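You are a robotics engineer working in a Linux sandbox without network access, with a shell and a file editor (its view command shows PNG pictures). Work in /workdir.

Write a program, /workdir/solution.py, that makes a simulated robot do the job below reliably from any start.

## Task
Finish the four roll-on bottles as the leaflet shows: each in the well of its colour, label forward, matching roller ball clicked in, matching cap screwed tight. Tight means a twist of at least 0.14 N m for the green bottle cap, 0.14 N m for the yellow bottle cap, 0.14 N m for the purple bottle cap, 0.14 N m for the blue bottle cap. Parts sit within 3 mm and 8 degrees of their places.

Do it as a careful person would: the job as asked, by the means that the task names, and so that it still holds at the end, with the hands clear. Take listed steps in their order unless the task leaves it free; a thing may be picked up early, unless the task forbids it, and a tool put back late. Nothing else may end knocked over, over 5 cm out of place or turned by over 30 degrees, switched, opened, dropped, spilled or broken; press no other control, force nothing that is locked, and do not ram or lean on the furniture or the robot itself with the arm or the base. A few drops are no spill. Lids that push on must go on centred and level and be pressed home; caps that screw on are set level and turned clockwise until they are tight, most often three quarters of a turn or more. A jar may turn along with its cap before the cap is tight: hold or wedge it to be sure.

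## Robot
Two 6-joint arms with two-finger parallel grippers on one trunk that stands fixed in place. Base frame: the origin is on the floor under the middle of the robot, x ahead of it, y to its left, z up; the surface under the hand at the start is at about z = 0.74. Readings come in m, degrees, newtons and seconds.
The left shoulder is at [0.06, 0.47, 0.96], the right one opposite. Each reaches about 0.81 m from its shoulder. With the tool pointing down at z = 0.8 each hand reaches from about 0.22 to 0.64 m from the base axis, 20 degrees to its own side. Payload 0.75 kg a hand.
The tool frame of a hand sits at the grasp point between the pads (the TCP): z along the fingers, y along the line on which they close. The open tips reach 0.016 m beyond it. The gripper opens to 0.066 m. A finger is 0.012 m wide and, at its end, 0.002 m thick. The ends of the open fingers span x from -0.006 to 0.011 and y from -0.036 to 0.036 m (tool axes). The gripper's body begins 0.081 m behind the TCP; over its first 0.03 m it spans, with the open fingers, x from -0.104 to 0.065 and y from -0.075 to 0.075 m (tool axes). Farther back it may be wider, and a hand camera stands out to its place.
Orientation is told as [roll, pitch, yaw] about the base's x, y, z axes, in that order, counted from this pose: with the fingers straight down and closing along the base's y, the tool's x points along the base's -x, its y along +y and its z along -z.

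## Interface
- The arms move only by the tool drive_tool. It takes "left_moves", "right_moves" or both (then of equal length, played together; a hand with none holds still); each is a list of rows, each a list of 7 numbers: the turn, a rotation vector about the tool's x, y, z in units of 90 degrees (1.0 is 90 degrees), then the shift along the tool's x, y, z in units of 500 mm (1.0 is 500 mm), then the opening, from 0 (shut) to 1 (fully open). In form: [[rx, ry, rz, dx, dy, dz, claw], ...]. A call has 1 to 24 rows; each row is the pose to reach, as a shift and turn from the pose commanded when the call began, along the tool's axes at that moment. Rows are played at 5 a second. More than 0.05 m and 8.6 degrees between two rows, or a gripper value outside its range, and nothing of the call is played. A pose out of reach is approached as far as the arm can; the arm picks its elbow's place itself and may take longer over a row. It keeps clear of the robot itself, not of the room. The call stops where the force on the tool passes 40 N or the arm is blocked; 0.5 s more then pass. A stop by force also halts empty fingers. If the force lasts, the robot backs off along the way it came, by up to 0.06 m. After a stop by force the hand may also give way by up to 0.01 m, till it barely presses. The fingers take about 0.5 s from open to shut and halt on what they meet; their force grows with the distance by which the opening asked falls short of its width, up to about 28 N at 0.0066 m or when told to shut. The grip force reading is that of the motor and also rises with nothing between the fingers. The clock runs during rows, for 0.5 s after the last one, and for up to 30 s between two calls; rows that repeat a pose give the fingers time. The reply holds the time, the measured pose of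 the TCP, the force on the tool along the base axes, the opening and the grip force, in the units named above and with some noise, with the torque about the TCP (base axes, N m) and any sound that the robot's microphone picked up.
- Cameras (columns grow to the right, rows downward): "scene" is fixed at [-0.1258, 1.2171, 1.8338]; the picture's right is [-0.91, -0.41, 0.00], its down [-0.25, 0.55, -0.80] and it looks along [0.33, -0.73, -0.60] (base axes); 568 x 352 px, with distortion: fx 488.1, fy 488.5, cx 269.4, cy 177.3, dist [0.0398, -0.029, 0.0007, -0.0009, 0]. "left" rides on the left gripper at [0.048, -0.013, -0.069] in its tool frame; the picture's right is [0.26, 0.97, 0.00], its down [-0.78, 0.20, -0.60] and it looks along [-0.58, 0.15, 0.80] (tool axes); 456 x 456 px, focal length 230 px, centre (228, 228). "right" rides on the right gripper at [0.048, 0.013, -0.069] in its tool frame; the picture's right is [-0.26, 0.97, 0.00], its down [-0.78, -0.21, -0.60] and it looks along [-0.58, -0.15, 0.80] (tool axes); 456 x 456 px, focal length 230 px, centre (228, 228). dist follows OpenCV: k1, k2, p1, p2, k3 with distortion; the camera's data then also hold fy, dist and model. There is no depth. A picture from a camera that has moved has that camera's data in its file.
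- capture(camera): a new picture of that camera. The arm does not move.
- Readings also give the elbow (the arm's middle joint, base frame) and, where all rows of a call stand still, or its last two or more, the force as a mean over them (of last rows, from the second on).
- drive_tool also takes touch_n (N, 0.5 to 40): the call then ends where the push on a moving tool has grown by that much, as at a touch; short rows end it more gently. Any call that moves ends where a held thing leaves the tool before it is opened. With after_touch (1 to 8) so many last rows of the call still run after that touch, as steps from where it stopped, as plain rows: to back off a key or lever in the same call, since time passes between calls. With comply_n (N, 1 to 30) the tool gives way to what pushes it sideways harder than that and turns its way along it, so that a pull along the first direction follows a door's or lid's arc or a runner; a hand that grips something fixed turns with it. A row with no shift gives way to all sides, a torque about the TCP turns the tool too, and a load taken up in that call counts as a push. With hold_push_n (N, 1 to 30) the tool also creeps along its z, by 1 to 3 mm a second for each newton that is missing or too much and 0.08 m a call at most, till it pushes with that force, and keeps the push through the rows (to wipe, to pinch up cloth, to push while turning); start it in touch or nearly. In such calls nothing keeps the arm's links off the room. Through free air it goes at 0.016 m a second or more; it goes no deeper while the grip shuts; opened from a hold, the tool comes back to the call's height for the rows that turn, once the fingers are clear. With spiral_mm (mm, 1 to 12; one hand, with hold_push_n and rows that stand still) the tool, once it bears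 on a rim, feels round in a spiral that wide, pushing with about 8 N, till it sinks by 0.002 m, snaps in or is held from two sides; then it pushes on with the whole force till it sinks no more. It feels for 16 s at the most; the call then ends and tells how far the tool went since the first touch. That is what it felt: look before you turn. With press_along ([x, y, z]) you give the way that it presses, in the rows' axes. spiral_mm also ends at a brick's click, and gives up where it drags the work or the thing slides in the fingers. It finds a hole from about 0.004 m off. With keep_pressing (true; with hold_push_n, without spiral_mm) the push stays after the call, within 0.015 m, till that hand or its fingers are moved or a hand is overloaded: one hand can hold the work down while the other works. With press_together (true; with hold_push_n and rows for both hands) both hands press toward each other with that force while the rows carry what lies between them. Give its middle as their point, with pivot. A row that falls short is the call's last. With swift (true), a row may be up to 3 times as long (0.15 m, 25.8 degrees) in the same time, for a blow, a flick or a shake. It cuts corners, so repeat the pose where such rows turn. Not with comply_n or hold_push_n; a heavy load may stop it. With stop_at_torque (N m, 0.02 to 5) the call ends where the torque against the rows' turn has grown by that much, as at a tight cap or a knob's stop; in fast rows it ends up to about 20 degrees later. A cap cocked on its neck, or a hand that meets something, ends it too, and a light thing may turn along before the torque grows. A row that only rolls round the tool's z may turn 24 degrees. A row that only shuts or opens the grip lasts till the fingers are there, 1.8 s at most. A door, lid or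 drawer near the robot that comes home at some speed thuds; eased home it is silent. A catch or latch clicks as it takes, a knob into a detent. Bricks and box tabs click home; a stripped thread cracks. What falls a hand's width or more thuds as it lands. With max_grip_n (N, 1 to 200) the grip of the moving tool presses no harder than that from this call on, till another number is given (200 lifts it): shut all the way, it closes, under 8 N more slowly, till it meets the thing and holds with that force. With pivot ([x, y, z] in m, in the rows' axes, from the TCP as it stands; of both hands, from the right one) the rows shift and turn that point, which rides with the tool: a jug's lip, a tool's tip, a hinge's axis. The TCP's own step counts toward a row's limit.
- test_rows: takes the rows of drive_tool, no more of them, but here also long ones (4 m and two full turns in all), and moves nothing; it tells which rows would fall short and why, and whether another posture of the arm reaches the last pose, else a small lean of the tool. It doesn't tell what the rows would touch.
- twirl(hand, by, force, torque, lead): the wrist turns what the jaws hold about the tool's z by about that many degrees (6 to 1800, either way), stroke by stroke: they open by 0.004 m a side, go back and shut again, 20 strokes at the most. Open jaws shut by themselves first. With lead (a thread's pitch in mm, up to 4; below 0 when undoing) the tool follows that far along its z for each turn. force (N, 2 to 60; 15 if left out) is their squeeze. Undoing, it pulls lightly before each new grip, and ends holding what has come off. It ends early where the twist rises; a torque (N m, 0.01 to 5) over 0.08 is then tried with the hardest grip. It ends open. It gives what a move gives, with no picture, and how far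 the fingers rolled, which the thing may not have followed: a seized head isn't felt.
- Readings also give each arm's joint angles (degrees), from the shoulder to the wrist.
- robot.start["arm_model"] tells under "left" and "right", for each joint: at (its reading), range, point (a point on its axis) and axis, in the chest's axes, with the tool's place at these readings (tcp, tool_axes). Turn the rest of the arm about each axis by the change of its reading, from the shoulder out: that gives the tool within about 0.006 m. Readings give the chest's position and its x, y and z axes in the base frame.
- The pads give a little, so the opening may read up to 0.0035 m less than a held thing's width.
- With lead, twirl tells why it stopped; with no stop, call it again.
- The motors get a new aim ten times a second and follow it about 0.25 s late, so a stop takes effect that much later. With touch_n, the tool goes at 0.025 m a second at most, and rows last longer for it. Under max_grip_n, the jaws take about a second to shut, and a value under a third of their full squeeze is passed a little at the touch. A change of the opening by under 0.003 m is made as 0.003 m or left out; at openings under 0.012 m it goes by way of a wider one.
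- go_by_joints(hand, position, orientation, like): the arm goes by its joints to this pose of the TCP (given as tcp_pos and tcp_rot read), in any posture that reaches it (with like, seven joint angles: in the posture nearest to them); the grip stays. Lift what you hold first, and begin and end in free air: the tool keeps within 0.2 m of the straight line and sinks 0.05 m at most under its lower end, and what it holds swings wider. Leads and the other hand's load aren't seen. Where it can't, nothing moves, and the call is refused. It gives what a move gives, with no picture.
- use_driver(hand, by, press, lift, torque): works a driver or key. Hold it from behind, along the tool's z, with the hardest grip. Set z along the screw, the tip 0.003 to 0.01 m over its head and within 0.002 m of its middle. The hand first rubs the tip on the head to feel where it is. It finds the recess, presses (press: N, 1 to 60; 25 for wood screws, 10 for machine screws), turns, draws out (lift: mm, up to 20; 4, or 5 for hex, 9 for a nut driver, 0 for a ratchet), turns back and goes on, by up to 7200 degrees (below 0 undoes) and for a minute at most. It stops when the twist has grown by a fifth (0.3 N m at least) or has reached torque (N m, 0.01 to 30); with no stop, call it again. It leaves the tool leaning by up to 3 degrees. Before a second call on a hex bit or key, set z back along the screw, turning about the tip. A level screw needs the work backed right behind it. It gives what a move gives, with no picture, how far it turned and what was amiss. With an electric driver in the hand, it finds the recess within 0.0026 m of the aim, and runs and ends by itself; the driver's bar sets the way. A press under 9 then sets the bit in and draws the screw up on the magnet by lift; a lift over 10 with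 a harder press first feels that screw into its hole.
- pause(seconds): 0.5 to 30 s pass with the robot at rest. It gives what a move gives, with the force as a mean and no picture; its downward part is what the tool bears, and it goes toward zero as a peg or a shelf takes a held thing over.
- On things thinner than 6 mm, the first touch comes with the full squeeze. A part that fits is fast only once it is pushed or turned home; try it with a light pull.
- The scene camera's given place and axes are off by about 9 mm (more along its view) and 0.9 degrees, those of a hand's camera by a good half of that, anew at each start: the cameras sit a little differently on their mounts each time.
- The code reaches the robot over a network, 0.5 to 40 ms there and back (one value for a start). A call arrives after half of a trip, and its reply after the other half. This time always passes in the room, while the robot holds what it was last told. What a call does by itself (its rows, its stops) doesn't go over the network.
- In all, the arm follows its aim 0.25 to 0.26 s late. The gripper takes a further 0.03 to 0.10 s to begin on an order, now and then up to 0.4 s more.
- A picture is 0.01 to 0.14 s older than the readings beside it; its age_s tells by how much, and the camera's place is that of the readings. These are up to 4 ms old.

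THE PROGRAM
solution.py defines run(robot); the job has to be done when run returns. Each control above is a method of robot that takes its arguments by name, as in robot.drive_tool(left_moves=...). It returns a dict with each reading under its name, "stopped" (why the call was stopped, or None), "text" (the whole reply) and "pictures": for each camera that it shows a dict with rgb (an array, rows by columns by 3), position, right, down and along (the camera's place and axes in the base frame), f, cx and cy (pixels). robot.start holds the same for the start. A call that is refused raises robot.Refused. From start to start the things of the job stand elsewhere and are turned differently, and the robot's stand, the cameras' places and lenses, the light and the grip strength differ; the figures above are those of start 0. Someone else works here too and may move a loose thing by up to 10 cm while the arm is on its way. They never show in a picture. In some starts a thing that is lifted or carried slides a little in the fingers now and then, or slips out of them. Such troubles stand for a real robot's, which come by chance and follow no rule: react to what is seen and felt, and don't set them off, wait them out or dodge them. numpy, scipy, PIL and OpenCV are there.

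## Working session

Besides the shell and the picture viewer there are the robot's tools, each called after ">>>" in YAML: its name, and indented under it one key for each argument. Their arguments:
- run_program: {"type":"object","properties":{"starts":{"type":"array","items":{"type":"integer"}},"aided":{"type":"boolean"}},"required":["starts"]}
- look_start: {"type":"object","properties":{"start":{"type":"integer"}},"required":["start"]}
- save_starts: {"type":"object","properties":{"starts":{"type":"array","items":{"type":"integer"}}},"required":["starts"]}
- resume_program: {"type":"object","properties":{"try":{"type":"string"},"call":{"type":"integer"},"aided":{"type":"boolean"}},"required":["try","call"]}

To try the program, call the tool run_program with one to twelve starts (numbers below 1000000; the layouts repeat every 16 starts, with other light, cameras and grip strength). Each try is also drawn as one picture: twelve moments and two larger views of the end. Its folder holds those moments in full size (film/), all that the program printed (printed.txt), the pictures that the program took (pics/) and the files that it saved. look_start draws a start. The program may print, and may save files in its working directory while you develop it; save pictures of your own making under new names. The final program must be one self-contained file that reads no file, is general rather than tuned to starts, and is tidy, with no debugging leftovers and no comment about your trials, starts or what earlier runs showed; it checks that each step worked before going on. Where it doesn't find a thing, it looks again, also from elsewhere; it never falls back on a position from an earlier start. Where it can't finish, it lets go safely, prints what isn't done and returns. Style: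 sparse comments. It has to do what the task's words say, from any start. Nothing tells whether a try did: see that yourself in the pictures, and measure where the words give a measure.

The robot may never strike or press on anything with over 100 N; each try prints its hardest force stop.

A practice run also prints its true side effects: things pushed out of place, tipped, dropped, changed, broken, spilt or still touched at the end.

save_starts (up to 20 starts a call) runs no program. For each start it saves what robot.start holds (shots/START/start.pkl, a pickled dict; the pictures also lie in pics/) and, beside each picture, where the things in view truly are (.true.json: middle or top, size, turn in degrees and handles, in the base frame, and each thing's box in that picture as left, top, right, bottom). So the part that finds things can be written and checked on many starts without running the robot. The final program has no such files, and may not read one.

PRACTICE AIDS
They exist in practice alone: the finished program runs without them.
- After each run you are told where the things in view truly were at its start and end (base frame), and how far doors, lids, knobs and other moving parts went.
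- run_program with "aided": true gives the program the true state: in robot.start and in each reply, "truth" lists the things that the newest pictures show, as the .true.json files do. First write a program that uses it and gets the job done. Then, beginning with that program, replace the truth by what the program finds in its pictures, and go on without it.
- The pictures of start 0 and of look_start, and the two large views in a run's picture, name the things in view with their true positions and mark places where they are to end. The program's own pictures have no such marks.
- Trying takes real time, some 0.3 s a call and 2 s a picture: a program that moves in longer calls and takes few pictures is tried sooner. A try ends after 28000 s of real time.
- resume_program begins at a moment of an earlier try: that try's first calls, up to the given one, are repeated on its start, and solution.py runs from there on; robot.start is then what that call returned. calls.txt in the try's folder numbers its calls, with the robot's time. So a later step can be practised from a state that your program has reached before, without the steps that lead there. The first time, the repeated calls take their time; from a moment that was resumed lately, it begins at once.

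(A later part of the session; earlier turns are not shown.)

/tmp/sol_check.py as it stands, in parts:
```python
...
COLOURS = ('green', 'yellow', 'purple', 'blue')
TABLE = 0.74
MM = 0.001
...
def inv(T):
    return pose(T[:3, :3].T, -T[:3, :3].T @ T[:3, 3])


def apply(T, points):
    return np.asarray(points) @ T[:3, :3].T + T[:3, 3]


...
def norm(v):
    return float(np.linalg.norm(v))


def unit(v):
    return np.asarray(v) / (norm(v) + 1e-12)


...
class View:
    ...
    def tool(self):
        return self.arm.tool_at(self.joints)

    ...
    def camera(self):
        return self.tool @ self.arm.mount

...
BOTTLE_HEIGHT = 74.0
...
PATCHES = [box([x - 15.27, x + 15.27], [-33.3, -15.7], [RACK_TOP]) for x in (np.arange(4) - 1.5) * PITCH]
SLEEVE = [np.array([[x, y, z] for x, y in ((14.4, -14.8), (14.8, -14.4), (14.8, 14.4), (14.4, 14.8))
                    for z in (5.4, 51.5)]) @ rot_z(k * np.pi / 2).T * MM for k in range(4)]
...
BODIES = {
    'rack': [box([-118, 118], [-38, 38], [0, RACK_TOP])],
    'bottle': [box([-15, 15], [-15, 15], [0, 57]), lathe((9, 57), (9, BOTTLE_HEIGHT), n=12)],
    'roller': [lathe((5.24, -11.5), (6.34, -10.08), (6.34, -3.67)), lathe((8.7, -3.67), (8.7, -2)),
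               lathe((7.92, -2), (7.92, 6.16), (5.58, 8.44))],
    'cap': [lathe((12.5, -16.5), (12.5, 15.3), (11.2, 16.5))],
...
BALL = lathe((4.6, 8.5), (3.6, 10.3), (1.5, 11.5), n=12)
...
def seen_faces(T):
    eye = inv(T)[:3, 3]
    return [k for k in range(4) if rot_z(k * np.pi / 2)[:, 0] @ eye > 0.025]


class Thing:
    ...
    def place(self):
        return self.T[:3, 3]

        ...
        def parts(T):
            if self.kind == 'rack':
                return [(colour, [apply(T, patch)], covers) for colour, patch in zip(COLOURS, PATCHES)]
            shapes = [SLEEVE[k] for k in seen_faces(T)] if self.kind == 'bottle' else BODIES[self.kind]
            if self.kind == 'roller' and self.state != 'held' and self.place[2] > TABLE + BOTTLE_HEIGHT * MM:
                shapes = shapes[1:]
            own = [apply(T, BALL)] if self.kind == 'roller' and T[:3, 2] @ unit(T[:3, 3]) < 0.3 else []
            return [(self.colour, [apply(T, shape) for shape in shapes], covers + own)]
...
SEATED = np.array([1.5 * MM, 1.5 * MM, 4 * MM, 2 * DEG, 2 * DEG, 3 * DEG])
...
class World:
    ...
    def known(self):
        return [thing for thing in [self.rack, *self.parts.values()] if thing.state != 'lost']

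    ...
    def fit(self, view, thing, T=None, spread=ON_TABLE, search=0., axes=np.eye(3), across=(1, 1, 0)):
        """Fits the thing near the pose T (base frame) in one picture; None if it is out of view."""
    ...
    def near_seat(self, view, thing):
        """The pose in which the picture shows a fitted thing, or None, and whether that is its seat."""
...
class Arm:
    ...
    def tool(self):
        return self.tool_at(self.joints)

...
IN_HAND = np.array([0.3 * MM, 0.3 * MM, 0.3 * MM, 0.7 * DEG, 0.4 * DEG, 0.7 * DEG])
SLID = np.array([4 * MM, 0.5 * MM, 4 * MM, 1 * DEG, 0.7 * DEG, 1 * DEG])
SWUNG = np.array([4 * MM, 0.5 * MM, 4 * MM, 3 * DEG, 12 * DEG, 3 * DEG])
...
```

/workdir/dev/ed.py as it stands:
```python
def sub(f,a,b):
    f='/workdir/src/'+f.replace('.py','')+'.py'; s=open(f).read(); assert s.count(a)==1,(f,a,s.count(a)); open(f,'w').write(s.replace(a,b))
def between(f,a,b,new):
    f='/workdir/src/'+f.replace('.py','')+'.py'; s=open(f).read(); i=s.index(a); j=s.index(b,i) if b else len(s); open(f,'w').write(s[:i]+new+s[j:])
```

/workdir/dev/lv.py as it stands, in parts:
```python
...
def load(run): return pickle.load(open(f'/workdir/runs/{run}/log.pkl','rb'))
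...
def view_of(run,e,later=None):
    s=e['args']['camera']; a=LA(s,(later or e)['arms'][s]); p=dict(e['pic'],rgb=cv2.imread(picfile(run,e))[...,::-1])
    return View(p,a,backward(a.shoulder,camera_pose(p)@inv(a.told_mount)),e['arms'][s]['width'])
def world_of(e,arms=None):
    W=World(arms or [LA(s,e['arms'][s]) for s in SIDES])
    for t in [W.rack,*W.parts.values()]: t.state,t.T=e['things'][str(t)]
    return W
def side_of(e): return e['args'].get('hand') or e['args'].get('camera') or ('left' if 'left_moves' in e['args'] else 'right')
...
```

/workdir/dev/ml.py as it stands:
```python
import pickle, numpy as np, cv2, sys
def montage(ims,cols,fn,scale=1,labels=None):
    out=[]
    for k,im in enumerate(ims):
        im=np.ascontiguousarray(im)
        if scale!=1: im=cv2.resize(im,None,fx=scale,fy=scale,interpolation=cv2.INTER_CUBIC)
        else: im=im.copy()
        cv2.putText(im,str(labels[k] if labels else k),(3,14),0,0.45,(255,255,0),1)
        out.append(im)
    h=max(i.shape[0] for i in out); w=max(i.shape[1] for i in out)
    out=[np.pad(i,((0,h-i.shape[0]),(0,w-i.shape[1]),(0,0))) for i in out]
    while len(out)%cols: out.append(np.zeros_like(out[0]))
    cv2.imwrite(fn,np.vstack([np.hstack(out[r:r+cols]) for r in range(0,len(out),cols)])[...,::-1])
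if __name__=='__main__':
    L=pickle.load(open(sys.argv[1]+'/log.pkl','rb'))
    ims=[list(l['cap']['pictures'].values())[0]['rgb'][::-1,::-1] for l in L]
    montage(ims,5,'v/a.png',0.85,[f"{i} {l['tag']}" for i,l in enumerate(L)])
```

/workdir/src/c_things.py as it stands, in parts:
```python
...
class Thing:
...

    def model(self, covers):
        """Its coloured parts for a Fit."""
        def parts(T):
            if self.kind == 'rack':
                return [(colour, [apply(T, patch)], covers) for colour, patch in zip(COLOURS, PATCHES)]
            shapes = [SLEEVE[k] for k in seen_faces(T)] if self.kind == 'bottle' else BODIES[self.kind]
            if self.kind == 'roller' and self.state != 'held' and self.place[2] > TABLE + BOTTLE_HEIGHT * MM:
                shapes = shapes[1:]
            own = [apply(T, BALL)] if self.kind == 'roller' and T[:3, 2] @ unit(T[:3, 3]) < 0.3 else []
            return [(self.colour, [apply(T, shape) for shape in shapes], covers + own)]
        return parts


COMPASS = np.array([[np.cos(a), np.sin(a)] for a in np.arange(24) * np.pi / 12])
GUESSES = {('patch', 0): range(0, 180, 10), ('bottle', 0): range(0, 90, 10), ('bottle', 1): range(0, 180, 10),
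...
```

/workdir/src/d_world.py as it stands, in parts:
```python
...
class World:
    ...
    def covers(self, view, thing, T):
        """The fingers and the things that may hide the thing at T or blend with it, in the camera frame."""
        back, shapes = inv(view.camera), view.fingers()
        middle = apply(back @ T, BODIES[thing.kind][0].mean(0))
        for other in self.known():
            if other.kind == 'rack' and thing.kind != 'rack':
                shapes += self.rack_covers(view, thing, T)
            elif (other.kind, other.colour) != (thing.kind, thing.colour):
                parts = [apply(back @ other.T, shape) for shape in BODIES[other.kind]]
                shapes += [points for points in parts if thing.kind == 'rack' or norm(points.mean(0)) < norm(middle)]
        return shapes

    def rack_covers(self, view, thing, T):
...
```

```bash
cd /workdir && for f in t57 t46 t61 t49 t50 t51 mk b9 b10 ed; do echo "=== $f"; cat dev/$f.py; done
```

```text
=== t57
exec(open('/workdir/dev/lv.py').read().split("if __name__")[0])
for st in map(int,sys.argv[1:]):
    W,V,TR=survey(st)
    W.rough_calibration(V); W.discover(V,[W.rack,*W.parts.values()]); W.calibrate(V)
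    th=W.known(); A=np.array([t.place[:2] for t in th]); B=np.array([TR[tname(t)]['centre'][:2] for t in th]); A-=A.mean(0); B-=B.mean(0)
    a=np.arctan2((A[:,0]*B[:,1]-A[:,1]*B[:,0]).sum(),(A*B).sum()); d=np.linalg.norm(A@rot_z(a)[:2,:2].T-B,axis=1)/MM
    print(st,len(th),'%.2f %.1f'%(np.sqrt((d**2).mean()),d.max()),end=' | ',flush=True)
print()
=== t46
# synthetic layouts: t46.py seed0 n [hard]
exec(open('/workdir/dev/lv.py').read().split("if __name__")[0])
RUNS=['016_start%d'%s for s in range(32,40)]+['019_start%d'%s for s in range(40,48)]
_W={}
def make(seed,hard):
    rng=np.random.default_rng(seed); run=RUNS[seed%16]
    if run not in _W: _W[run]=pickle.dumps(full(run,49)[0].__dict__['room'].__dict__),load(run)[48]
    room,e=_W[run]; W=world_of(e); W.room=Room.__new__(Room); W.room.__dict__.update(pickle.loads(room))
    for t in W.parts.values(): t.state='lost'
    O=Obstacles(W,[W.rack]); done=[]
    for t in rng.permutation(list(W.parts.values())):
        while True:
            p=rng.uniform([.24,-.28],[.68,.39]); l=abs(apply(inv(W.rack.T),[*p,TABLE])[:2])-[.118,.038]; d=norm(np.maximum(l,0))
            far=min(norm(p-[.06,.47]),norm(p-[.06,-.47])); big=.008*(t.kind=='bottle')
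            if far<.678 and d>.031+big and all(norm(p-q.place[:2])>.046+big/2+.004*(q.kind=='bottle') for q in done) and O.distance(np.array([[*p,TABLE+.01]]))>.045 and (not hard or d<.08 or rng.random()<.15): break
        t.T=resting(t.kind,*p,rng.uniform(0,7)); t.state='loose'; done.append(t)
    W.room.places=np.array([t.place[:2] for t in W.known()]); return W
class Sim(Job):
    def __init__(s,W): s.world=W; s.arms=W.arms; s.busy=None; s.upsets=[]; s.robot=type('R',(),dict(Refused=KeyError)); s.moves=0; s.worst=0
    def find_all(s): pass
    def examine(s,t): pass
    def take(s,arm,t,grip):
        P=Planner.__new__(Planner); P.around=Obstacles(s.world,[t]); s.worst=max(s.worst,P.reaching(arm,grip,grip.T@inv(grip.grasp))); arm.held=t; t.state='held'; arm.grasp=grip.grasp
    def put_down(s,arm,spot): t=arm.held; t.T,t.state,arm.held=spot,'loose',None; s.moves+=1
    def fit_(s,t):
        arm=s.fetch(t); t.T,t.state,arm.held=s.world.seat(t),'fitted',None
    set_on=click_in=screw_on=fit_
    def recover(s): pass
    def finish(s): pass
    def attempt(s,step,*things,tries=1):
        try: step(*things); return True
        except Trouble as e:
            if things: t=things[0]; s.notes.append('%s %s'%(t,(t.place[:2]/MM).round()))
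            return False
if __name__=='__main__':
    a,n=int(sys.argv[1]),int(sys.argv[2]); bad=0; mv=[]; t0=time.time(); ws=[]
    for seed in (range(a,a+n) if n else map(int,sys.argv[4:])):
        J=Sim(make(seed,int(sys.argv[3]))); J.notes=[]; u=J.work(); mv.append(J.moves); ws.append(J.worst)
        if u: bad+=1; print(seed,J.notes,flush=True)
    print('bad',bad,'of',len(mv),'moves %.1f'%np.mean(mv),'worst',np.percentile(ws,[50,80,95,100]).round(1),'%.0fs each'%((time.time()-t0)/len(mv)))
=== t61
# dropped things in synthetic layouts: t61.py seed0 n
exec(open('/workdir/dev/t46.py').read().split("if __name__=='__main__':\n    a,n")[0])
import collections
res=collections.defaultdict(list)
for seed in range(int(sys.argv[1]),int(sys.argv[1])+int(sys.argv[2])):
    for kind,mode in eval(sys.argv[3]):
        W=make(seed,0); rng=np.random.default_rng(seed+99); col=COLOURS[rng.integers(4)]; J=Sim(W); J.notes=[]
        for k in ('bottle','roller','cap'):
            for c in COLOURS:
                if (k,c)==(kind,col): break
                t=W.parts[k,c]; t.T,t.state=W.seat(t),'fitted'
            else: continue
            break
        t=W.parts[kind,col]; O=Obstacles(W,[t]); p0=t.place[:2].copy()
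        while True:
            s=rng.random(); p=p0*s+(1-s)*W.seat(t)[:2,3]+rng.normal(0,.04,2)
            t.T=resting(kind,*p,rng.uniform(0,7),min(mode,1))
            if mode==2: t.T=t.T@pose(rot_x(np.pi))
            if p[0]>.24 and p[0]<.66 and O.distance(apply(t.T,np.vstack(BODIES[kind]+[np.linspace(*np.vstack(BODIES[kind])[[0,-1]],5)])))>.002 and not W.in_rack(p): break
        d=O.distance(apply(t.T,np.vstack(BODIES[kind]))); ok=J.attempt(J.fit_,t); res[kind,mode].append((ok,J.moves))
        if not ok: print(seed,kind,mode,(p/MM).round(),'gap %.0f'%(d/MM),'yaw %.0f'%(t.yaw/DEG),'moves',J.moves,flush=True)
for k,v in res.items(): print(k,np.mean(v,0).round(2))
=== t49
# t49 run n : in-hand fits, drawn
exec(open('/workdir/dev/lv.py').read().split("if __name__")[0])
run=sys.argv[1]; ims=[]
for n in map(int,sys.argv[2:]):
    W,e=full(run,n); v=view_of(run,e); a=[a for a in W.arms if a.side==v.arm.side][0]; t=a.held; tool=v.tool; t.T=tool@a.grasp
    sc=cv2.resize((np.clip(v.score(t.colour),0,1)*255).astype('u1')[...,None].repeat(3,2),None,fx=2,fy=2); ims.append(sc[::-1,::-1])
    for spread,reach in ((IN_HAND,0),(SLID,9*MM),(SWUNG,9*MM)):
        f=W.fit(v,t,tool@a.grasp,spread,reach,tool[:3,:3],(1,0,1)); g=inv(tool)@f.pose
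        print(n,'%.2f %d/%d'%(f.good,f.seen,f.shown),(g-a.grasp)[:3,3]/MM,Rotation.from_matrix(g[:3,:3]@a.grasp[:3,:3].T).as_rotvec()/DEG)
        im=cv2.resize(v.rgb.astype('u1'),None,fx=2,fy=2)
        for name,sh,cov in t.model(W.covers(v,t,t.T))(f.T):
            P,N=outline(v,sh,cov); uv=v.project(P); o,c=find_edges(v,name,uv,N,2)
            for p,oo,cc in zip(uv,o,c): cv2.circle(im,tuple(((p+.5)*2).astype(int).tolist()),1,(0,255,0) if cc>.5 and abs(oo)<.8 else (255,0,0) if cc>.5 else (0,0,255),-1)
        ims.append(im[::-1,::-1])
montage([i[100:800,200:700] for i in ims],4,'/workdir/v/a.png',.9,['']*len(ims))
=== t50
# in-hand fits where a loose one wins
exec(open('/workdir/dev/lv.py').read().split("if __name__")[0])
np.set_printoptions(precision=1,suppress=True); tot={}
for run in sys.argv[1:]:
    L=load(run); touched=False
    for e in L:
        s=side_of(e); d=e['arms'][s]; st=[x.split(':')[0] for x in e['stack']]
        if 'sink' in st: touched=True
        if not d['held']: touched=False if e['arms']['left']['held']==e['arms']['right']['held'] else touched; continue
        if e['name']!='capture': continue
        W=world_of(e); v=view_of(run,e); t=[t for t in W.parts.values() if str(t)==d['held']][0]; tool=v.tool; G=d['grasp']; t.T=tool@G
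        F=[W.fit(v,t,t.T,sp,r,tool[:3,:3],(1,0,1)) for sp,r in ((IN_HAND,0),(SLID,9*MM),(SWUNG,9*MM))]
        sc=[f.good-.1*k if f and f.seen>30 else 0 for k,f in enumerate(F)]; k=int(np.argmax(sc)); tot.setdefault(t.kind,[]).append(sc[0])
        if k or sc[0]<.6:
            g=inv(tool)@F[k].pose; M=g@inv(G); pad=np.array([PAD,0,.004])
            print(run[-2:],e['n'],t,st[-3],'T'*touched,k,*['%.2f'%f.good for f in F],'d',tool[:3,:3]@(apply(M,pad)-pad)/MM,'r',Rotation.from_matrix(M[:3,:3]).as_rotvec()/DEG)
for k,v in tot.items(): print(k,len(v),np.percentile(v,[5,25,50,75])*100)
=== t51
# builds episodes: hold -> first sink, with truth
exec(open('/workdir/dev/lv.py').read().split("if __name__")[0])
def episodes(run):
    L=load(run); out=[]; cur={}
    for e in L:
        s=side_of(e); d=e['arms'][s]; st=[x.split(':')[0] for x in e['stack']]
        if e['name']=='pause': continue
        if not d['held']: cur.pop(s,None); continue
        if s not in cur: cur[s]=dict(run=run,G0=d['grasp'],looks=[],obs=[],name=d['held'],side=s,done=False,take=LA(s,d).tool_at(d['joints']))
        ep=cur[s]
        if ep['done']: continue
        if e['name']=='capture': ep['looks'].append(e)
        elif 'sink' in st:
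            c,k=d['held'].split(); W=world_of(e); seat=seats(W,W.parts[k,c])[0]; A=LA(s,d); A.note(e['reply']); T=A.tool@d['grasp']
            TR={t['name']:t for t in e['reply'].get('truth') or []}; t=TR.get(NAME[k]%c); r=TR.get('bottle rack')
            if t and r and (T-seat)[2,3]>ENTRY[k]+.001:
                w=np.array(r['centre'])+rot_z(r['yaw']*DEG)@[(COLOURS.index(c)-1.5)*.055,.006,0]
                if k!='bottle' and NAME['bottle']%c in TR: w=np.array(TR[NAME['bottle']%c]['centre'])
                if not ep['obs']: out.append(ep)
                tc=np.array(t['centre']); ep['obs'].append((A.tool,np.append((tc-w+seat[:3,3])[:2],tc[2]))); ep['G']=d['grasp']; ep['mount']=d['mount']; ep['n']=e['n']; ep['tilt']=t['tilt']
        elif ep['obs']: ep['done']=True
    return out
def error(ep,G):
    k=ep['name'].split()[1]; x=np.mean([p-apply(T@G,[0,0,.037*(k=='bottle')]) for T,p in ep['obs']],0)/MM; T=ep['obs'][0][0]
    ray=unit(apply(T,[PAD,0,.005])-(T@ep['mount'])[:3,3]); y=T[:3,1]; fwd=unit(np.cross(y,UP)); fwd*=np.sign(fwd@T[:3,2]+1e-9)
    return np.array([x@fwd,x@y,x[2]]),np.degrees(np.arccos(-ray[2]))
def report(E,Gs,tag=''):
    for k in ('bottle','roller','cap'):
        for nm,f in (('steep',lambda a:a<40),('flat',lambda a:a>=40)):
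            X=np.array([x for x,a in (error(ep,G) for ep,G in zip(E,Gs) if ep['name'].endswith(k)) if f(a)])
            if len(X): h=np.hypot(X[:,0],X[:,1]); print(tag,k,nm,len(X),'mean',X.mean(0),'sd',X.std(0),'rms %.2f'%np.sqrt((h**2).mean()),'top',np.sort(h)[-3:])
if __name__=='__main__':
    np.set_printoptions(precision=1,suppress=True)
    E=[ep for run in sys.argv[1:] for ep in episodes(run)]; pickle.dump(E,open('/workdir/dev/eps.pkl','wb'))
    report(E,[ep['G'] for ep in E],'logged'); report(E,[ep['G0'] for ep in E],'blind')
=== mk
import sys,glob,base64,zlib
# mk.py body.py [state.pkl]
s=''.join(open(f).read() for f in sorted(glob.glob('/workdir/src/[a-x]_*.py')))+open('/workdir/dev/z_dev.py').read()+open(sys.argv[1]).read()
if len(sys.argv)>2: s+='\nimport base64,zlib\nRESUME=zlib.decompress(base64.b64decode(%r))\n'%base64.b64encode(zlib.compress(open(sys.argv[2],'rb').read()))
else: s+='\nRESUME=None\n'
s+='def run(robot): dev(robot,body,RESUME)\n'
open('/workdir/solution.py','w').write(s); compile(s,'solution.py','exec')
=== b9

def body(job):
    for name in ('find_all','set_on','click_in','screw_on','make_room'):
        def wrap_(f,name=name):
            def g(*a):
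                r=f(*a)
                if not(name=='set_on' and a[0].kind=='cap'): mark(job,name+' '+' '.join(map(str,a)))
                return r
            return g
        setattr(job,name,wrap_(getattr(job,name)))
    if RESUME:
        job.find_all=job.make_room=lambda:None
        for name in ('set_on','screw_on'):
            def wrap2(f,done=[t for t in job.world.parts.values() if t.state=='fitted']): return lambda t: None if t in done else f(t)
            setattr(job,name,wrap2(getattr(job,name)))
    print('undone',[str(t) for t in job.work()])
=== b10

def body(job):
    rng=np.random.default_rng(int(job.robot.start['left_tcp_pos'][0]*1e4)+SEED); done=set()
    def drop(arm,tag):
        t=arm.held; done.add(str(t)); p=(arm.tool@arm.grasp)
        print('\nDROP',t,tag,'#%d'%job.robot.n,'at',(p[:2,3]/MM).round(),'h %.0f'%(clearance(p,np.vstack(BODIES[t.kind]))/MM),end=' ')
        arm.open_to(arm.width+8*MM,2); arm.open_to(0,3)
    for arm in job.arms:
        def wrap_(f,arm=arm):
            def follow(path,*a,**k):
                t=arm.held; fn=[x.name for x in traceback.extract_stack()]
                if t and str(t) not in done and t.kind in KINDS:
                    if 'take' in fn and rng.random()<P_LIFT: f(path[:max(1,int(len(path)*rng.uniform(.6,1.01)))],*a,**k); drop(arm,'lift')
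                    elif 'travel' in fn and len(path)>8 and rng.random()<P_WAY: f(path[:int(len(path)*rng.uniform(.1,1))],*a,**k); drop(arm,'way')
                return f(path,*a,**k)
            return follow
        arm.follow=wrap_(arm.follow)
    for name in ('find_all','set_on','click_in','screw_on','make_room'):
        def wrap_(f,name=name):
            def g(*a):
                r=f(*a)
                if not(name=='set_on' and a[0].kind=='cap'): mark(job,name+' '+' '.join(map(str,a)))
                return r
            return g
        setattr(job,name,wrap_(getattr(job,name)))
    f0=job.find
    def find(t,*a):
        n=job.robot.n
        try: f0(t,*a)
        finally:
            x=job.robot.truth.get({'bottle':'%s roll-on bottle','roller':'%s roller ball insert','cap':'%s bottle cap'}.get(t.kind,'%s')%t.colour)
            print('<find %s %d..%d %s %s tilt %.0f true %s>'%(t,n,job.robot.n,t.state,(t.middle/MM).round() if t.T is not None else '',tilt(t.T)/DEG if t.T is not None else -1,x and ((np.array(x['centre'])/MM).round(),round(x['tilt']))),end=' ')
    job.find=find
    print('undone',[str(t) for t in job.work()])
SEED,P_LIFT,P_WAY,KINDS=0,.2,.3,('bottle','roller','cap')
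=== ed
def sub(f,a,b):
    f='/workdir/src/'+f.replace('.py','')+'.py'; s=open(f).read(); assert s.count(a)==1,(f,a,s.count(a)); open(f,'w').write(s.replace(a,b))
def between(f,a,b,new):
    f='/workdir/src/'+f.replace('.py','')+'.py'; s=open(f).read(); i=s.index(a); j=s.index(b,i) if b else len(s); open(f,'w').write(s[:i]+new+s[j:])
```

```bash
cd /workdir && cat dev/lv.py dev/z_dev.py; ls shots | tr '\n' ' '; ls runs | tr '\n' ' '
```

```text
# lv.py run from to [p]  : lists calls; with p draws the pictures
exec(open('/workdir/dev/off.py').read())
import os
class LA(Arm):
    def __init__(s,side,d): s.side=side; s.shoulder=np.array([.06,.47*SIDES[side],.96]); s.errors=d['errors']; s.mount=d['mount']; s.told_mount=d['told']; s.grasp=d['grasp']; s.held=None; s.sounds=''; s.goal=d['goal']; s.width=d['width']; s.joints=d['joints']
LA.torque=property(lambda s: np.array(s.reply[s.side+"_wrist_torque"]))
def load(run): return pickle.load(open(f'/workdir/runs/{run}/log.pkl','rb'))
_F={}
def picfile(run,e):
    if run not in _F:
        fs=sorted(glob.glob(f"/workdir/runs/{run}/pics/*_*.png"),key=lambda f:int(os.path.basename(f).split('_')[0])); caps=[x['n'] for x in load(run) if x['name']=='capture']; _F[run]=dict(zip(caps,fs[len(fs)-len(caps):]))
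    return _F[run][e['n']]
def view_of(run,e,later=None):
    s=e['args']['camera']; a=LA(s,(later or e)['arms'][s]); p=dict(e['pic'],rgb=cv2.imread(picfile(run,e))[...,::-1])
    return View(p,a,backward(a.shoulder,camera_pose(p)@inv(a.told_mount)),e['arms'][s]['width'])
def world_of(e,arms=None):
    W=World(arms or [LA(s,e['arms'][s]) for s in SIDES])
    for t in [W.rack,*W.parts.values()]: t.state,t.T=e['things'][str(t)]
    return W
def side_of(e): return e['args'].get('hand') or e['args'].get('camera') or ('left' if 'left_moves' in e['args'] else 'right')
def overlay(run,e,nxt,k=2):
    v=view_of(run,e); W=world_of(nxt); im=None; d=nxt['arms'][v.arm.side]
    for t in W.known():
        T=v.tool@d['grasp'] if d['held']==str(t) else t.T
        sh=PATCHES if t.kind=='rack' else BODIES[t.kind]
        im=draw(v,[apply(inv(v.camera)@T,s) for s in sh],(255,0,0) if t.state!='held' else (0,255,255),im,k)
    return im[::-1,::-1]
def full(run,n):
    L=load(run); e=[x for x in L if x['n']==n][0]; W=world_of(e); S=pickle.load(open(sorted(glob.glob(f'/workdir/runs/{run}/state_*.pkl'))[0],'rb'))
    W.room=Room.__new__(Room); W.room.__dict__.update(S['room'])
    for a in W.arms:
        h=e['arms'][a.side]['held']; a.held=[t for t in W.parts.values() if str(t)==h][0] if h else None
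    return W,e
if __name__=='__main__':
    run=sys.argv[1]; L=load(run); a,b=int(sys.argv[2]),int(sys.argv[3]); ims=[]; lab=[]; np.set_printoptions(precision=1)
    for i,e in enumerate(L):
        if not a<=e['n']<=b: continue
        s=side_of(e); r=e['reply']; st='/'.join(x.split(':')[0] for x in e['stack'][2:] if not x.startswith(('play','follow','call','work','g:','attempt','body')))
        if e['name']=='capture':
            if 'p' not in sys.argv[4:]: print(e['n'],'LOOK',s,st)
            else: ims.append(overlay(run,e,L[min(i+1,len(L)-1)])); lab.append('%d %s'%(e['n'],st[-40:]))
        elif 'p' not in sys.argv[4:]:
            A=LA(s,e['arms'][s]); A.note(r); G=A.tool_at(A.goal); T=A.tool
            print(e['n'],s[0],st[-44:],len(e['args'].get(s+'_moves',[])),'t%.0f'%r['time_s'],'p',(T[:3,3]-[0,0,TABLE])/MM,'err',(T-G)[:3,3]/MM,'%.1f'%(norm(untwist(inv(G)@T)[3:])/DEG),'F',A.force,'Tz %.2f'%A.torque[2],'w%.1f'%(A.width/MM),'g%.0f'%r[s+'_grasp_force'],r['stopped'] or '')
    if ims:
        n=len(ims); cols=2 if n<=4 else 3 if n<=9 else 4 if n<=16 else 5
        montage(ims,cols,'/workdir/v/a.png',min(1,1800/cols/912),lab)
# ---- dev only
import pickle, time, sys, traceback, os, copy
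class Spy:
    def __init__(s,robot): s.r=robot; s.n=0; s.start=robot.start; s.Refused=robot.Refused; s.log=[]; s.truth={}; s.job=None; s.note(robot.start)
    def note(s,r):
        for t in r.get('truth') or []: s.truth[t['name']]=t
    def __getattr__(s,name):
        f=getattr(s.r,name)
        def call(**k):
            s.n+=1; fr=[f'{x.name}:{x.lineno}' for x in traceback.extract_stack()[:-1] if 'solution' in x.filename or x.filename==__file__][1:]
            try: r=f(**k)
            except s.Refused as e:
                print('REFUSED',s.n,name,e); s.n-=1; raise
            s.note(r); e=dict(n=s.n,name=name,args=k,stack=fr,reply={a:b for a,b in r.items() if a not in('pictures',)})
            if name=='capture':
                e['pic']={a:b for a,b in r['pictures'][k['camera']].items() if a!='rgb'}
            if s.job is not None:
                e['things']={str(t):(t.state,t.T) for t in [s.job.world.rack,*s.job.world.parts.values()]}
                e['arms']={a.side:dict(goal=a.goal,grasp=a.grasp,held=str(a.held) if a.held else None,width=a.width,trim=a.trim,joints=a.joints,errors=a.errors,mount=a.mount,told=a.told_mount,way=a.way) for a in s.job.arms}
            s.log.append(e)
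            if r.get('stopped') and 'torque' not in r['stopped'] and 'it sank' not in r['stopped']: print('[#%d %s]'%(s.n,r['stopped'][8:70]),end=' ')
            if VERBOSE: print('   #%d'%s.n,name,fr[-3:],'|',' ; '.join(l for l in r['text'].split('\n') if not l.startswith(('left_','right_','chest','time_s','left joints','right joints'))))
            return r
        return call
VERBOSE=False
def _state(o): return {k:v for k,v in o.__dict__.items() if k not in('robot','reply') and not callable(v)}
def freeze(job):
    W=job.world; th=[W.rack,*W.parts.values()]
    return dict(arms=[{**_state(a),'held':th.index(a.held) if a.held else None} for a in job.arms],things=[dict(t.__dict__) for t in th],room=dict(W.room.__dict__),
                job={k:(job.arms.index(v) if k=='busy' and v else v) for k,v in job.__dict__.items() if k not in('robot','arms','world') and not callable(v)})
def thaw(S,robot,cls):
    job=cls.__new__(cls); job.robot=robot; job.arms=[Arm.__new__(Arm) for _ in 'lr']; W=job.world=World(job.arms); th=[W.rack,*W.parts.values()]
    for t,d in zip(th,S['things']): t.__dict__.update(d)
    for a,d in zip(job.arms,S['arms']): a.__dict__.update(d); a.robot=robot; a.sounds=''; a.held=None if d['held'] is None else th[d['held']]
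    W.room=Room.__new__(Room); W.room.__dict__.update(S['room']); job.__dict__.update(S['job']); job.busy=None if S['job']['busy'] is None else job.arms[S['job']['busy']]
    return job
def mark(job,tag):
    s=job.robot; print('=%s %d'%(''.join(w[0] for w in tag.split()[1:]) or tag.strip(),s.n),end=' ')
    pickle.dump(dict(freeze(job),n=s.n),open('state_%d.pkl'%s.n,'wb'))
def dev(robot,body,resume=None):
    s=Spy(robot); np.set_printoptions(precision=1,suppress=True,linewidth=200)
    try:
        if resume:
            S=pickle.loads(resume); s.n=S['n']; job=thaw(S,s,Job)
        else: job=Job(s)
        s.job=job; body(job)
    except Exception: traceback.print_exc(file=sys.stdout)
    finally: pickle.dump(s.log,open('log.pkl','wb'))
def tr(job,name):
    t=job.robot.truth.get(name); return t and (t['centre'],t['yaw'],t['tilt'],t['foot_top_z'])
def show(job,arm,tag,ref):
    T=arm.tool@arm.grasp if arm.held else arm.tool
    print(tag,'#%d'%job.robot.n,'d',(T[:3,3]-ref[:3,3])/MM,'r',Rotation.from_matrix(T[:3,:3]@ref[:3,:3].T).as_rotvec()/DEG,'F',arm.force,'T',(arm.torque*100).round(),'w %.1f'%(arm.width/MM))
0 1 10 107 11 12 123 13 139 14 15 155 171 187 2 203 219 3 4 5 6 7 8 9 002_start1 003_start0 004_start0 005_start0 005_start2 005_start9 006_start17 006_start20 007_start0 007_start1 007_start10 007_start12 007_start14 007_start15 007_start2 007_start3 007_start5 007_start6 007_start7 007_start9 008_start0 008_start1 009_start1 010_start1 011_start1 012_start1 013_start0 013_start1 013_start2 013_start3 013_start5 013_start7 014_start3 015_start3 016_start32 016_start33 016_start34 016_start35 016_start36 016_start37 016_start38 016_start39 017_start33 018_start36 019_start40 019_start41 019_start42 019_start43 019_start44 019_start45 019_start46 019_start47 021_start41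 021_start43 021_start44 021_start46 022_start1008 022_start1009 022_start1010 022_start1011 023_start52 023_start53 023_start54 024_start52 024_start53 024_start54 
```

```bash
cd /workdir && cat dev/off.py | head -60; export OMP_NUM_THREADS=1; (time python3 dev/t57.py 0 1 2 3 4 5 6 7 8 9 10 11 12 13 14 15) > /tmp/a.txt 2>&1 & (SRC=/workdir/dev/src_021 python3 dev/t57.py 0 1 2 3 4 5 6 7 8 9 10 11 12 13 14 15) > /tmp/b.txt 2>&1; wait; cat /tmp/a.txt /tmp/b.txt
```

```text
import pickle,sys,glob,time,json
sys.path.insert(0,'/workdir/dev')
from ml import montage
for f in sorted(glob.glob(__import__('os').environ.get('SRC','/workdir/src')+'/[a-y]_*.py')): exec(compile(open(f).read(),f,'exec'))
np.set_printoptions(precision=2,suppress=True,linewidth=220)
def draw(view,shapes,col=(255,0,0),im=None,k=3):
    if im is None: im=cv2.resize(view.rgb.astype('u1'),None,fx=k,fy=k,interpolation=cv2.INTER_CUBIC)
    for X in shapes:
        if X[:,2].min()>.002: cv2.polylines(im,[np.round(((Hull(view,X).uv+.5)*k-.5)*16).astype(np.int32)],True,col,1,cv2.LINE_AA,4)
    return im
NAME={'bottle':'%s roll-on bottle','cap':'%s bottle cap','roller':'%s roller ball insert'}
def tname(t): return 'bottle rack' if t.kind=='rack' else NAME[t.kind]%t.colour
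STARTS=[0,1,2,3,5,6,7,9,10,12,14,15]
def told(p): return pose(Rotation.from_matrix(np.column_stack([p['right'],p['down'],p['along']])).as_matrix(),p['position'])
class FakeArm:
    def __init__(s,side,start):
        s.side=side; s.shoulder=np.array([.06,.47*SIDES[side],.96]); s.mount=MOUNTS[side]; s.errors=np.zeros(18)
        rd=pose(Rotation.from_euler('xyz',start[side+'_tcp_rot'],degrees=True).as_matrix()@DOWN,start[side+'_tcp_pos']); s.told=inv(rd)@told(start['pictures'][side])
    def tool_at(s,q,extra=0):
        e=s.errors+extra
        return shifted(twist(e[6:12])@forward(np.zeros(3),q+e[:6])[0]@twist(e[12:]),s.shoulder)
    def view(a,p): return View(p,a,backward(a.shoulder,told(p)@inv(a.told)))
def survey(st):
    L=pickle.load(open(f'runs/007_start{st}/log.pkl','rb')); start=L.pop()['start']; TR={t['name']:t for l in L for t in l['cap']['truth']}
    arms=[FakeArm(s,start) for s in SIDES]; V=[]
    for a in arms:
        v=[a.view(l['cap']['pictures'][a.side]) for l in L if l['side']==a.side]; a.mount,g=find_mount(v,a.side); V+=v
    return World(arms),V,TR
def loaded(st):
    W,V,TR=survey(st); a,t=pickle.load(open(f'dev/w{st}.pkl','rb'))
    for arm,(e,m) in zip(W.arms,a): arm.errors,arm.mount=e,m
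    for th,x in zip([W.rack,*W.parts.values()],t): th.T,th.state,th.clues=x
    return W,V,TR
0 13 0.56 1.1 | 1 13 0.56 1.4 | 2 13 0.69 1.6 | 3 13 0.47 0.9 | Traceback (most recent call last):
  File "/workdir/dev/t57.py", line 3, in <module>
    W,V,TR=survey(st)
           ~~~~~~^^^^
  File "<string>", line 24, in survey
FileNotFoundError: [Errno 2] No such file or directory: 'runs/007_start4/log.pkl'

real	0m56.098s
user	0m54.028s
sys	0m0.870s
0 13 0.59 1.3 | 1 13 0.56 1.4 | 2 13 0.67 1.5 | 3 13 0.47 0.9 | Traceback (most recent call last):
  File "/workdir/dev/t57.py", line 3, in <module>
    W,V,TR=survey(st)
           ~~~~~~^^^^
  File "<string>", line 24, in survey
FileNotFoundError: [Errno 2] No such file or directory: 'runs/007_start4/log.pkl'
```

```bash
cd /workdir && export OMP_NUM_THREADS=1; (python3 dev/t57.py 5 6 7 9 10 12 14 15) > /tmp/a.txt 2>&1 & (SRC=/workdir/dev/src_021 python3 dev/t57.py 5 6 7 9 10 12 14 15) > /tmp/b.txt 2>&1; wait; cat /tmp/a.txt /tmp/b.txt
cat > dev/t68.py <<'EOF'
# in-hand fits / near_seat / rack_shift on logged pictures -> pickle (compare between sources)
exec(open('/workdir/dev/lv.py').read().split("if __name__")[0])
out={}
for run in sys.argv[2:]:
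    L=load(run)
    for e in L:
        if e['name']!='capture' or e['n']<50: continue
        s=side_of(e); d=e['arms'][s]; st=[x.split(':')[0] for x in e['stack']]
        W=world_of(e); v=view_of(run,e)
        if d['held']:
            t=[t for t in W.parts.values() if str(t)==d['held']][0]; tool=v.tool; G=d['grasp']; t.T=tool@G
            F=[W.fit(v,t,t.T,sp,r,tool[:3,:3],(1,0,1)) for sp,r in ((IN_HAND,0),(SLID,9*MM),(SWUNG,9*MM))]
            sc=[f.good-.1*k if f and f.seen>30 else 0 for k,f in enumerate(F)]; k=int(np.argmax(sc))
            out[run,e['n'],'hand']=(str(t),st[-3],k,sc[k],F[k].seen,inv(tool)@F[k].pose)
        elif 'inspect' in st and 'measure_rack' not in st and 'find' not in st:
            c=[t for t in W.known() if t.state=='fitted']
            ray=lambda t:-(unit(t.middle-v.camera[:3,3])@(v.tool[:3,:3]@unit([-.36,0,.93])))
            for t in c:
                if ray(t)<-.985:
                    seen,ok=W.near_seat(v,t); f=W.fit(v,t,spread=SEATED)
                    out[run,e['n'],str(t)]=(str(t),'inspect',ok,f.good,f.seen,f.pose)
pickle.dump(out,open(sys.argv[1],'wb'))
EOF
R="016_start32 016_start34 016_start37 016_start38 019_start40 019_start42 019_start45 019_start47 021_start43 021_start46"
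python3 dev/t68.py /tmp/new.pkl $R & SRC=/workdir/dev/src_021 python3 dev/t68.py /tmp/old.pkl $R; wait
python3 - <<'EOF'
import pickle,numpy as np
A=pickle.load(open('/tmp/new.pkl','rb'));B=pickle.load(open('/tmp/old.pkl','rb'))
np.set_printoptions(precision=1,suppress=True)
import collections
G=collections.defaultdict(list)
for k in A:
    a,b=A[k],B[k]; d=(a[5]-b[5])[:3,3]*1e3
    G[a[0].split()[1],a[1]].append((a[3],b[3],a[4],b[4],np.linalg.norm(d),a[2],b[2]))
    if a[2]!=b[2] or np.linalg.norm(d)>.8 and a[1]!='inspect' or a[3]<b[3]-.12: print(k,a[:2],a[2],b[2],'%.2f %.2f %d %d'%(a[3],b[3],a[4],b[4]),d)
for k,v in G.items(): print(k,len(v),np.mean(v,0).round(2).tolist())
EOF
```

```text
5 12 0.46 1.0 | 6 13 0.55 0.9 | 7 13 0.43 1.0 | 9 13 0.42 0.7 | 10 13 0.64 1.1 | 12 13 0.47 0.7 | 14 12 0.48 0.8 | 15 13 0.45 0.8 | 
5 12 0.46 1.0 | 6 13 0.55 0.9 | 7 13 0.43 1.0 | 9 13 0.42 0.7 | 10 13 0.64 1.1 | 12 13 0.47 0.7 | 14 12 0.50 0.8 | 15 13 0.45 0.8 | 
('016_start32', 403, 'hand') ('green cap', 'insert') 0 0 0.79 1.00 96 67 [-0.  0. -0.]
('016_start32', 613, 'hand') ('purple cap', 'insert') 0 0 0.73 0.97 104 68 [-0.  -0.  -0.1]
('016_start34', 223, 'hand') ('yellow roller', 'insert') 2 1 0.70 0.65 57 40 [-0.5  0.1  0.5]
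('016_start34', 328, 'hand') ('green cap', 'insert') 0 0 0.75 0.97 129 96 [-0.   0.  -0.1]
('016_start34', 453, 'hand') ('yellow cap', 'insert') 0 0 0.87 1.00 126 71 [ 0. -0.  0.]
('016_start34', 701, 'hand') ('blue cap', 'insert') 0 0 0.62 1.00 95 79 [-0.   0.  -0.1]
('016_start34', 709, 'hand') ('blue cap', 'insert') 0 0 0.65 1.00 98 77 [-0.   0.  -0.1]
('016_start37', 514, 'hand') ('yellow cap', 'insert') 0 0 0.80 0.94 116 67 [-0.   0.1 -0.2]
('016_start37', 685, 'hand') ('purple cap', 'insert') 0 0 0.78 0.99 101 57 [-0.  0. -0.]
('016_start37', 795, 'hand') ('blue cap', 'insert') 0 0 0.51 0.90 71 71 [ 0. -0.  0.]
('016_start38', 458, 'hand') ('yellow cap', 'insert') 0 0 0.83 0.99 133 79 [-0.   0.1 -0.1]
('019_start40', 209, 'hand') ('green roller', 'insert') 0 0 0.66 0.83 44 40 [-0. -0. -0.]
('019_start40', 615, 'hand') ('blue cap', 'insert') 0 0 0.59 0.98 86 70 [-0.   0.1 -0.1]
('019_start42', 342, 'hand') ('green cap', 'insert') 0 0 0.71 0.98 114 84 [-0.  0. -0.]
('019_start42', 434, 'hand') ('yellow cap', 'insert') 0 0 0.80 0.98 130 88 [-0.  0. -0.]
('019_start42', 600, 'hand') ('blue cap', 'insert') 0 0 0.45 0.91 74 74 [0. 0. 0.]
('019_start45', 350, 'hand') ('green cap', 'insert') 0 0 0.69 0.94 108 67 [-0.  0. -0.]
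('019_start47', 214, 'green roller') ('green roller', 'inspect') True False 0.90 0.76 110 27 [1.  0.6 1.8]
('019_start47', 216, 'green roller') ('green roller', 'inspect') True False 0.86 0.79 103 28 [0.8 0.1 1.6]
('019_start47', 218, 'green roller') ('green roller', 'inspect') True False 0.91 0.67 107 26 [0.8 0.4 1.1]
('019_start47', 401, 'hand') ('green cap', 'insert') 0 0 0.74 0.92 102 84 [-0.   0.  -0.1]
('019_start47', 422, 'green cap') ('green cap', 'inspect') True True 0.85 0.98 176 92 [0.3 0.1 0.1]
('019_start47', 462, 'green cap') ('green cap', 'inspect') True True 0.83 0.97 169 81 [0.2 0.  0.1]
('021_start43', 321, 'hand') ('blue roller', 'insert') 1 0 0.38 0.00 35 0 [-1.3  0.1  0.1]
('021_start43', 456, 'hand') ('yellow cap', 'insert') 0 0 0.86 1.00 113 61 [-0.   0.1  0.1]
('021_start43', 549, 'hand') ('purple cap', 'insert') 0 0 0.69 0.86 96 58 [-0.   0.  -0.2]
('021_start43', 634, 'hand') ('blue cap', 'insert') 0 0 0.51 0.73 75 65 [ 0.  0. -0.]
('021_start46', 350, 'hand') ('green cap', 'insert') 0 0 0.56 0.86 81 80 [-0. -0. -0.]
('021_start46', 589, 'hand') ('blue cap', 'insert') 0 0 0.58 0.96 92 90 [-0. -0. -0.]
('bottle', 'fetch') 56 [0.95, 0.95, 244.14, 244.14, 0.0, 0.09, 0.09]
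('bottle', 'insert') 44 [0.95, 0.93, 226.83, 230.65, 0.0, 0.0, 0.0]
('bottle', 'inspect') 48 [0.92, 0.92, 129.45, 129.45, 0.0, 0.98, 0.98]
('roller', 'fetch') 66 [0.81, 0.81, 76.49, 76.49, 0.0, 0.44, 0.44]
('roller', 'insert') 41 [0.75, 0.72, 69.32, 65.42, 0.06, 0.15, 0.1]
('roller', 'inspect') 120 [0.3, 0.3, 28.82, 26.09, 0.05, 0.33, 0.31]
('cap', 'fetch') 74 [0.83, 0.83, 162.76, 162.76, 0.0, 0.14, 0.14]
('cap', 'insert') 41 [0.76, 0.9, 132.55, 113.97, 0.05, 0.0, 0.0]
('cap', 'inspect') 80 [0.95, 0.95, 212.49, 181.08, 0.13, 1.0, 1.0]
('cap', 'make_room') 2 [0.9, 0.9, 176.55, 176.55, 0.0, 0.0, 0.0]
('roller', 'make_room') 4 [0.42, 0.42, 49.76, 49.76, 0.0, 0.5, 0.5]
```

```bash
cd /workdir && python3 - <<'EOF'
exec(open('dev/ed.py').read())
between('c_things','    def model(self, covers):','COMPASS =','''    def coloured(self, T):
        """The coloured parts of a bottle, a roller or a cap that show when it is at T in the camera frame."""
        shapes = [SLEEVE[k] for k in seen_faces(T)] if self.kind == 'bottle' else BODIES[self.kind]
        if self.kind == 'roller' and self.state != 'held' and self.place[2] > TABLE + BOTTLE_HEIGHT * MM:
            shapes = shapes[1:]
        return [apply(T, shape) for shape in shapes]

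    def model(self, covers):
        def parts(T):
            if self.kind == 'rack':
                return [(colour, [apply(T, patch)], covers) for colour, patch in zip(COLOURS, PATCHES)]
            own = [apply(T, BALL)] if self.kind == 'roller' and T[:3, 2] @ unit(T[:3, 3]) < 0.3 else []
            return [(self.colour, self.coloured(T), covers + own)]
        return parts


''')
sub('d_world','''                shapes += [points for points in parts if thing.kind == 'rack' or norm(points.mean(0)) < norm(middle)]
''','''                shapes += [points for points in parts if thing.kind == 'rack' or norm(points.mean(0)) < norm(middle)]
                shapes += other.coloured(back @ other.T) if other.colour == thing.colour else []
''')
EOF
cat > dev/t69.py <<'EOF'
import pickle,numpy as np
A=pickle.load(open('/tmp/new.pkl','rb'));B=pickle.load(open('/tmp/old.pkl','rb'))
np.set_printoptions(precision=1,suppress=True)
import collections
G=collections.defaultdict(list)
for k in A:
    a,b=A[k],B[k]; d=(a[5]-b[5])[:3,3]*1e3
    G[a[0].split()[1],a[1]].append((a[3],b[3],a[4],b[4],np.linalg.norm(d),a[2],b[2]))
    if a[2]!=b[2] or np.linalg.norm(d)>.8 and a[1]!='inspect' or a[3]<b[3]-.12: print(k,a[:2],a[2],b[2],'%.2f %.2f %d %d'%(a[3],b[3],a[4],b[4]),d)
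for k,v in G.items(): print(k,len(v),np.mean(v,0).round(2).tolist())
EOF
R="016_start32 016_start34 016_start37 016_start38 019_start40 019_start42 019_start45 019_start47 021_start43 021_start46"
python3 dev/t68.py /tmp/new.pkl $R; python3 dev/t69.py
```

```text
('016_start34', 223, 'hand') ('yellow roller', 'insert') 2 1 0.70 0.65 57 40 [-0.5  0.1  0.5]
('016_start34', 701, 'hand') ('blue cap', 'insert') 0 0 0.73 1.00 90 79 [-0.  -0.  -0.1]
('016_start34', 709, 'hand') ('blue cap', 'insert') 0 0 0.73 1.00 90 77 [-0.   0.  -0.1]
('016_start37', 795, 'hand') ('blue cap', 'insert') 0 0 0.68 0.90 71 71 [ 0. -0.  0.]
('019_start40', 209, 'hand') ('green roller', 'insert') 0 0 0.66 0.83 44 40 [-0. -0. -0.]
('019_start40', 615, 'hand') ('blue cap', 'insert') 0 0 0.70 0.98 78 70 [-0.  0. -0.]
('019_start42', 600, 'hand') ('blue cap', 'insert') 0 0 0.58 0.91 74 74 [ 0.  0. -0.]
('019_start47', 214, 'green roller') ('green roller', 'inspect') True False 0.90 0.76 110 27 [1.  0.6 1.8]
('019_start47', 216, 'green roller') ('green roller', 'inspect') True False 0.86 0.79 103 28 [0.8 0.1 1.6]
('019_start47', 218, 'green roller') ('green roller', 'inspect') True False 0.91 0.67 107 26 [0.8 0.4 1.1]
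('019_start47', 422, 'green cap') ('green cap', 'inspect') True True 0.85 0.98 176 92 [0.3 0.1 0.1]
('019_start47', 462, 'green cap') ('green cap', 'inspect') True True 0.83 0.97 169 81 [0.2 0.  0.1]
('021_start43', 321, 'hand') ('blue roller', 'insert') 1 0 0.38 0.00 35 0 [-1.3  0.1  0.1]
('021_start46', 350, 'hand') ('green cap', 'insert') 0 0 0.70 0.86 80 80 [0. 0. 0.]
('021_start46', 589, 'hand') ('blue cap', 'insert') 0 0 0.68 0.96 90 90 [ 0. -0.  0.]
('bottle', 'fetch') 56 [0.95, 0.95, 243.88, 244.14, 0.0, 0.09, 0.09]
('bottle', 'insert') 44 [0.95, 0.93, 226.52, 230.65, 0.0, 0.0, 0.0]
('bottle', 'inspect') 48 [0.92, 0.92, 129.45, 129.45, 0.0, 0.98, 0.98]
('roller', 'fetch') 66 [0.81, 0.81, 76.49, 76.49, 0.0, 0.44, 0.44]
('roller', 'insert') 41 [0.75, 0.72, 69.32, 65.42, 0.06, 0.15, 0.1]
('roller', 'inspect') 120 [0.3, 0.3, 28.82, 26.09, 0.05, 0.33, 0.31]
('cap', 'fetch') 74 [0.84, 0.83, 162.18, 162.76, 0.0, 0.14, 0.14]
('cap', 'insert') 41 [0.84, 0.9, 128.14, 113.97, 0.04, 0.0, 0.0]
('cap', 'inspect') 80 [0.95, 0.95, 212.49, 181.08, 0.13, 1.0, 1.0]
('cap', 'make_room') 2 [0.9, 0.9, 176.55, 176.55, 0.0, 0.0, 0.0]
('roller', 'make_room') 4 [0.42, 0.42, 49.76, 49.76, 0.0, 0.5, 0.5]
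```

```bash
cd /workdir && export OMP_NUM_THREADS=1; (python3 dev/t46.py 0 24 1) > /tmp/a.txt 2>&1 & (python3 dev/t61.py 0 30 "[('bottle',1),('bottle',0),('cap',1),('cap',2),('roller',0),('roller',1),('cap',0)]") > /tmp/b.txt 2>&1; wait; cat /tmp/a.txt /tmp/b.txt
```

```text
bad 0 of 24 moves 4.5 worst [ 3.3  5.3 11.8 12.5] 12s each
2 cap 2 [501. 104.] gap 12 yaw 118 moves 0
7 cap 1 [512.   8.] gap 5 yaw -105 moves 0
7 cap 2 [512.   8.] gap 5 yaw -105 moves 0
17 roller 1 [ 508. -159.] gap 3 yaw 126 moves 0
19 cap 2 [642. 253.] gap 20 yaw -147 moves 0
28 cap 1 [588. -83.] gap 36 yaw 107 moves 0
28 cap 2 [588. -83.] gap 36 yaw 107 moves 0
('bottle', 1) [1.   1.13]
('bottle', 0) [1.   0.33]
('cap', 1) [0.93 0.03]
('cap', 2) [0.87 0.87]
('roller', 0) [1.   0.53]
('roller', 1) [0.97 0.03]
('cap', 0) [1.  0.4]
```

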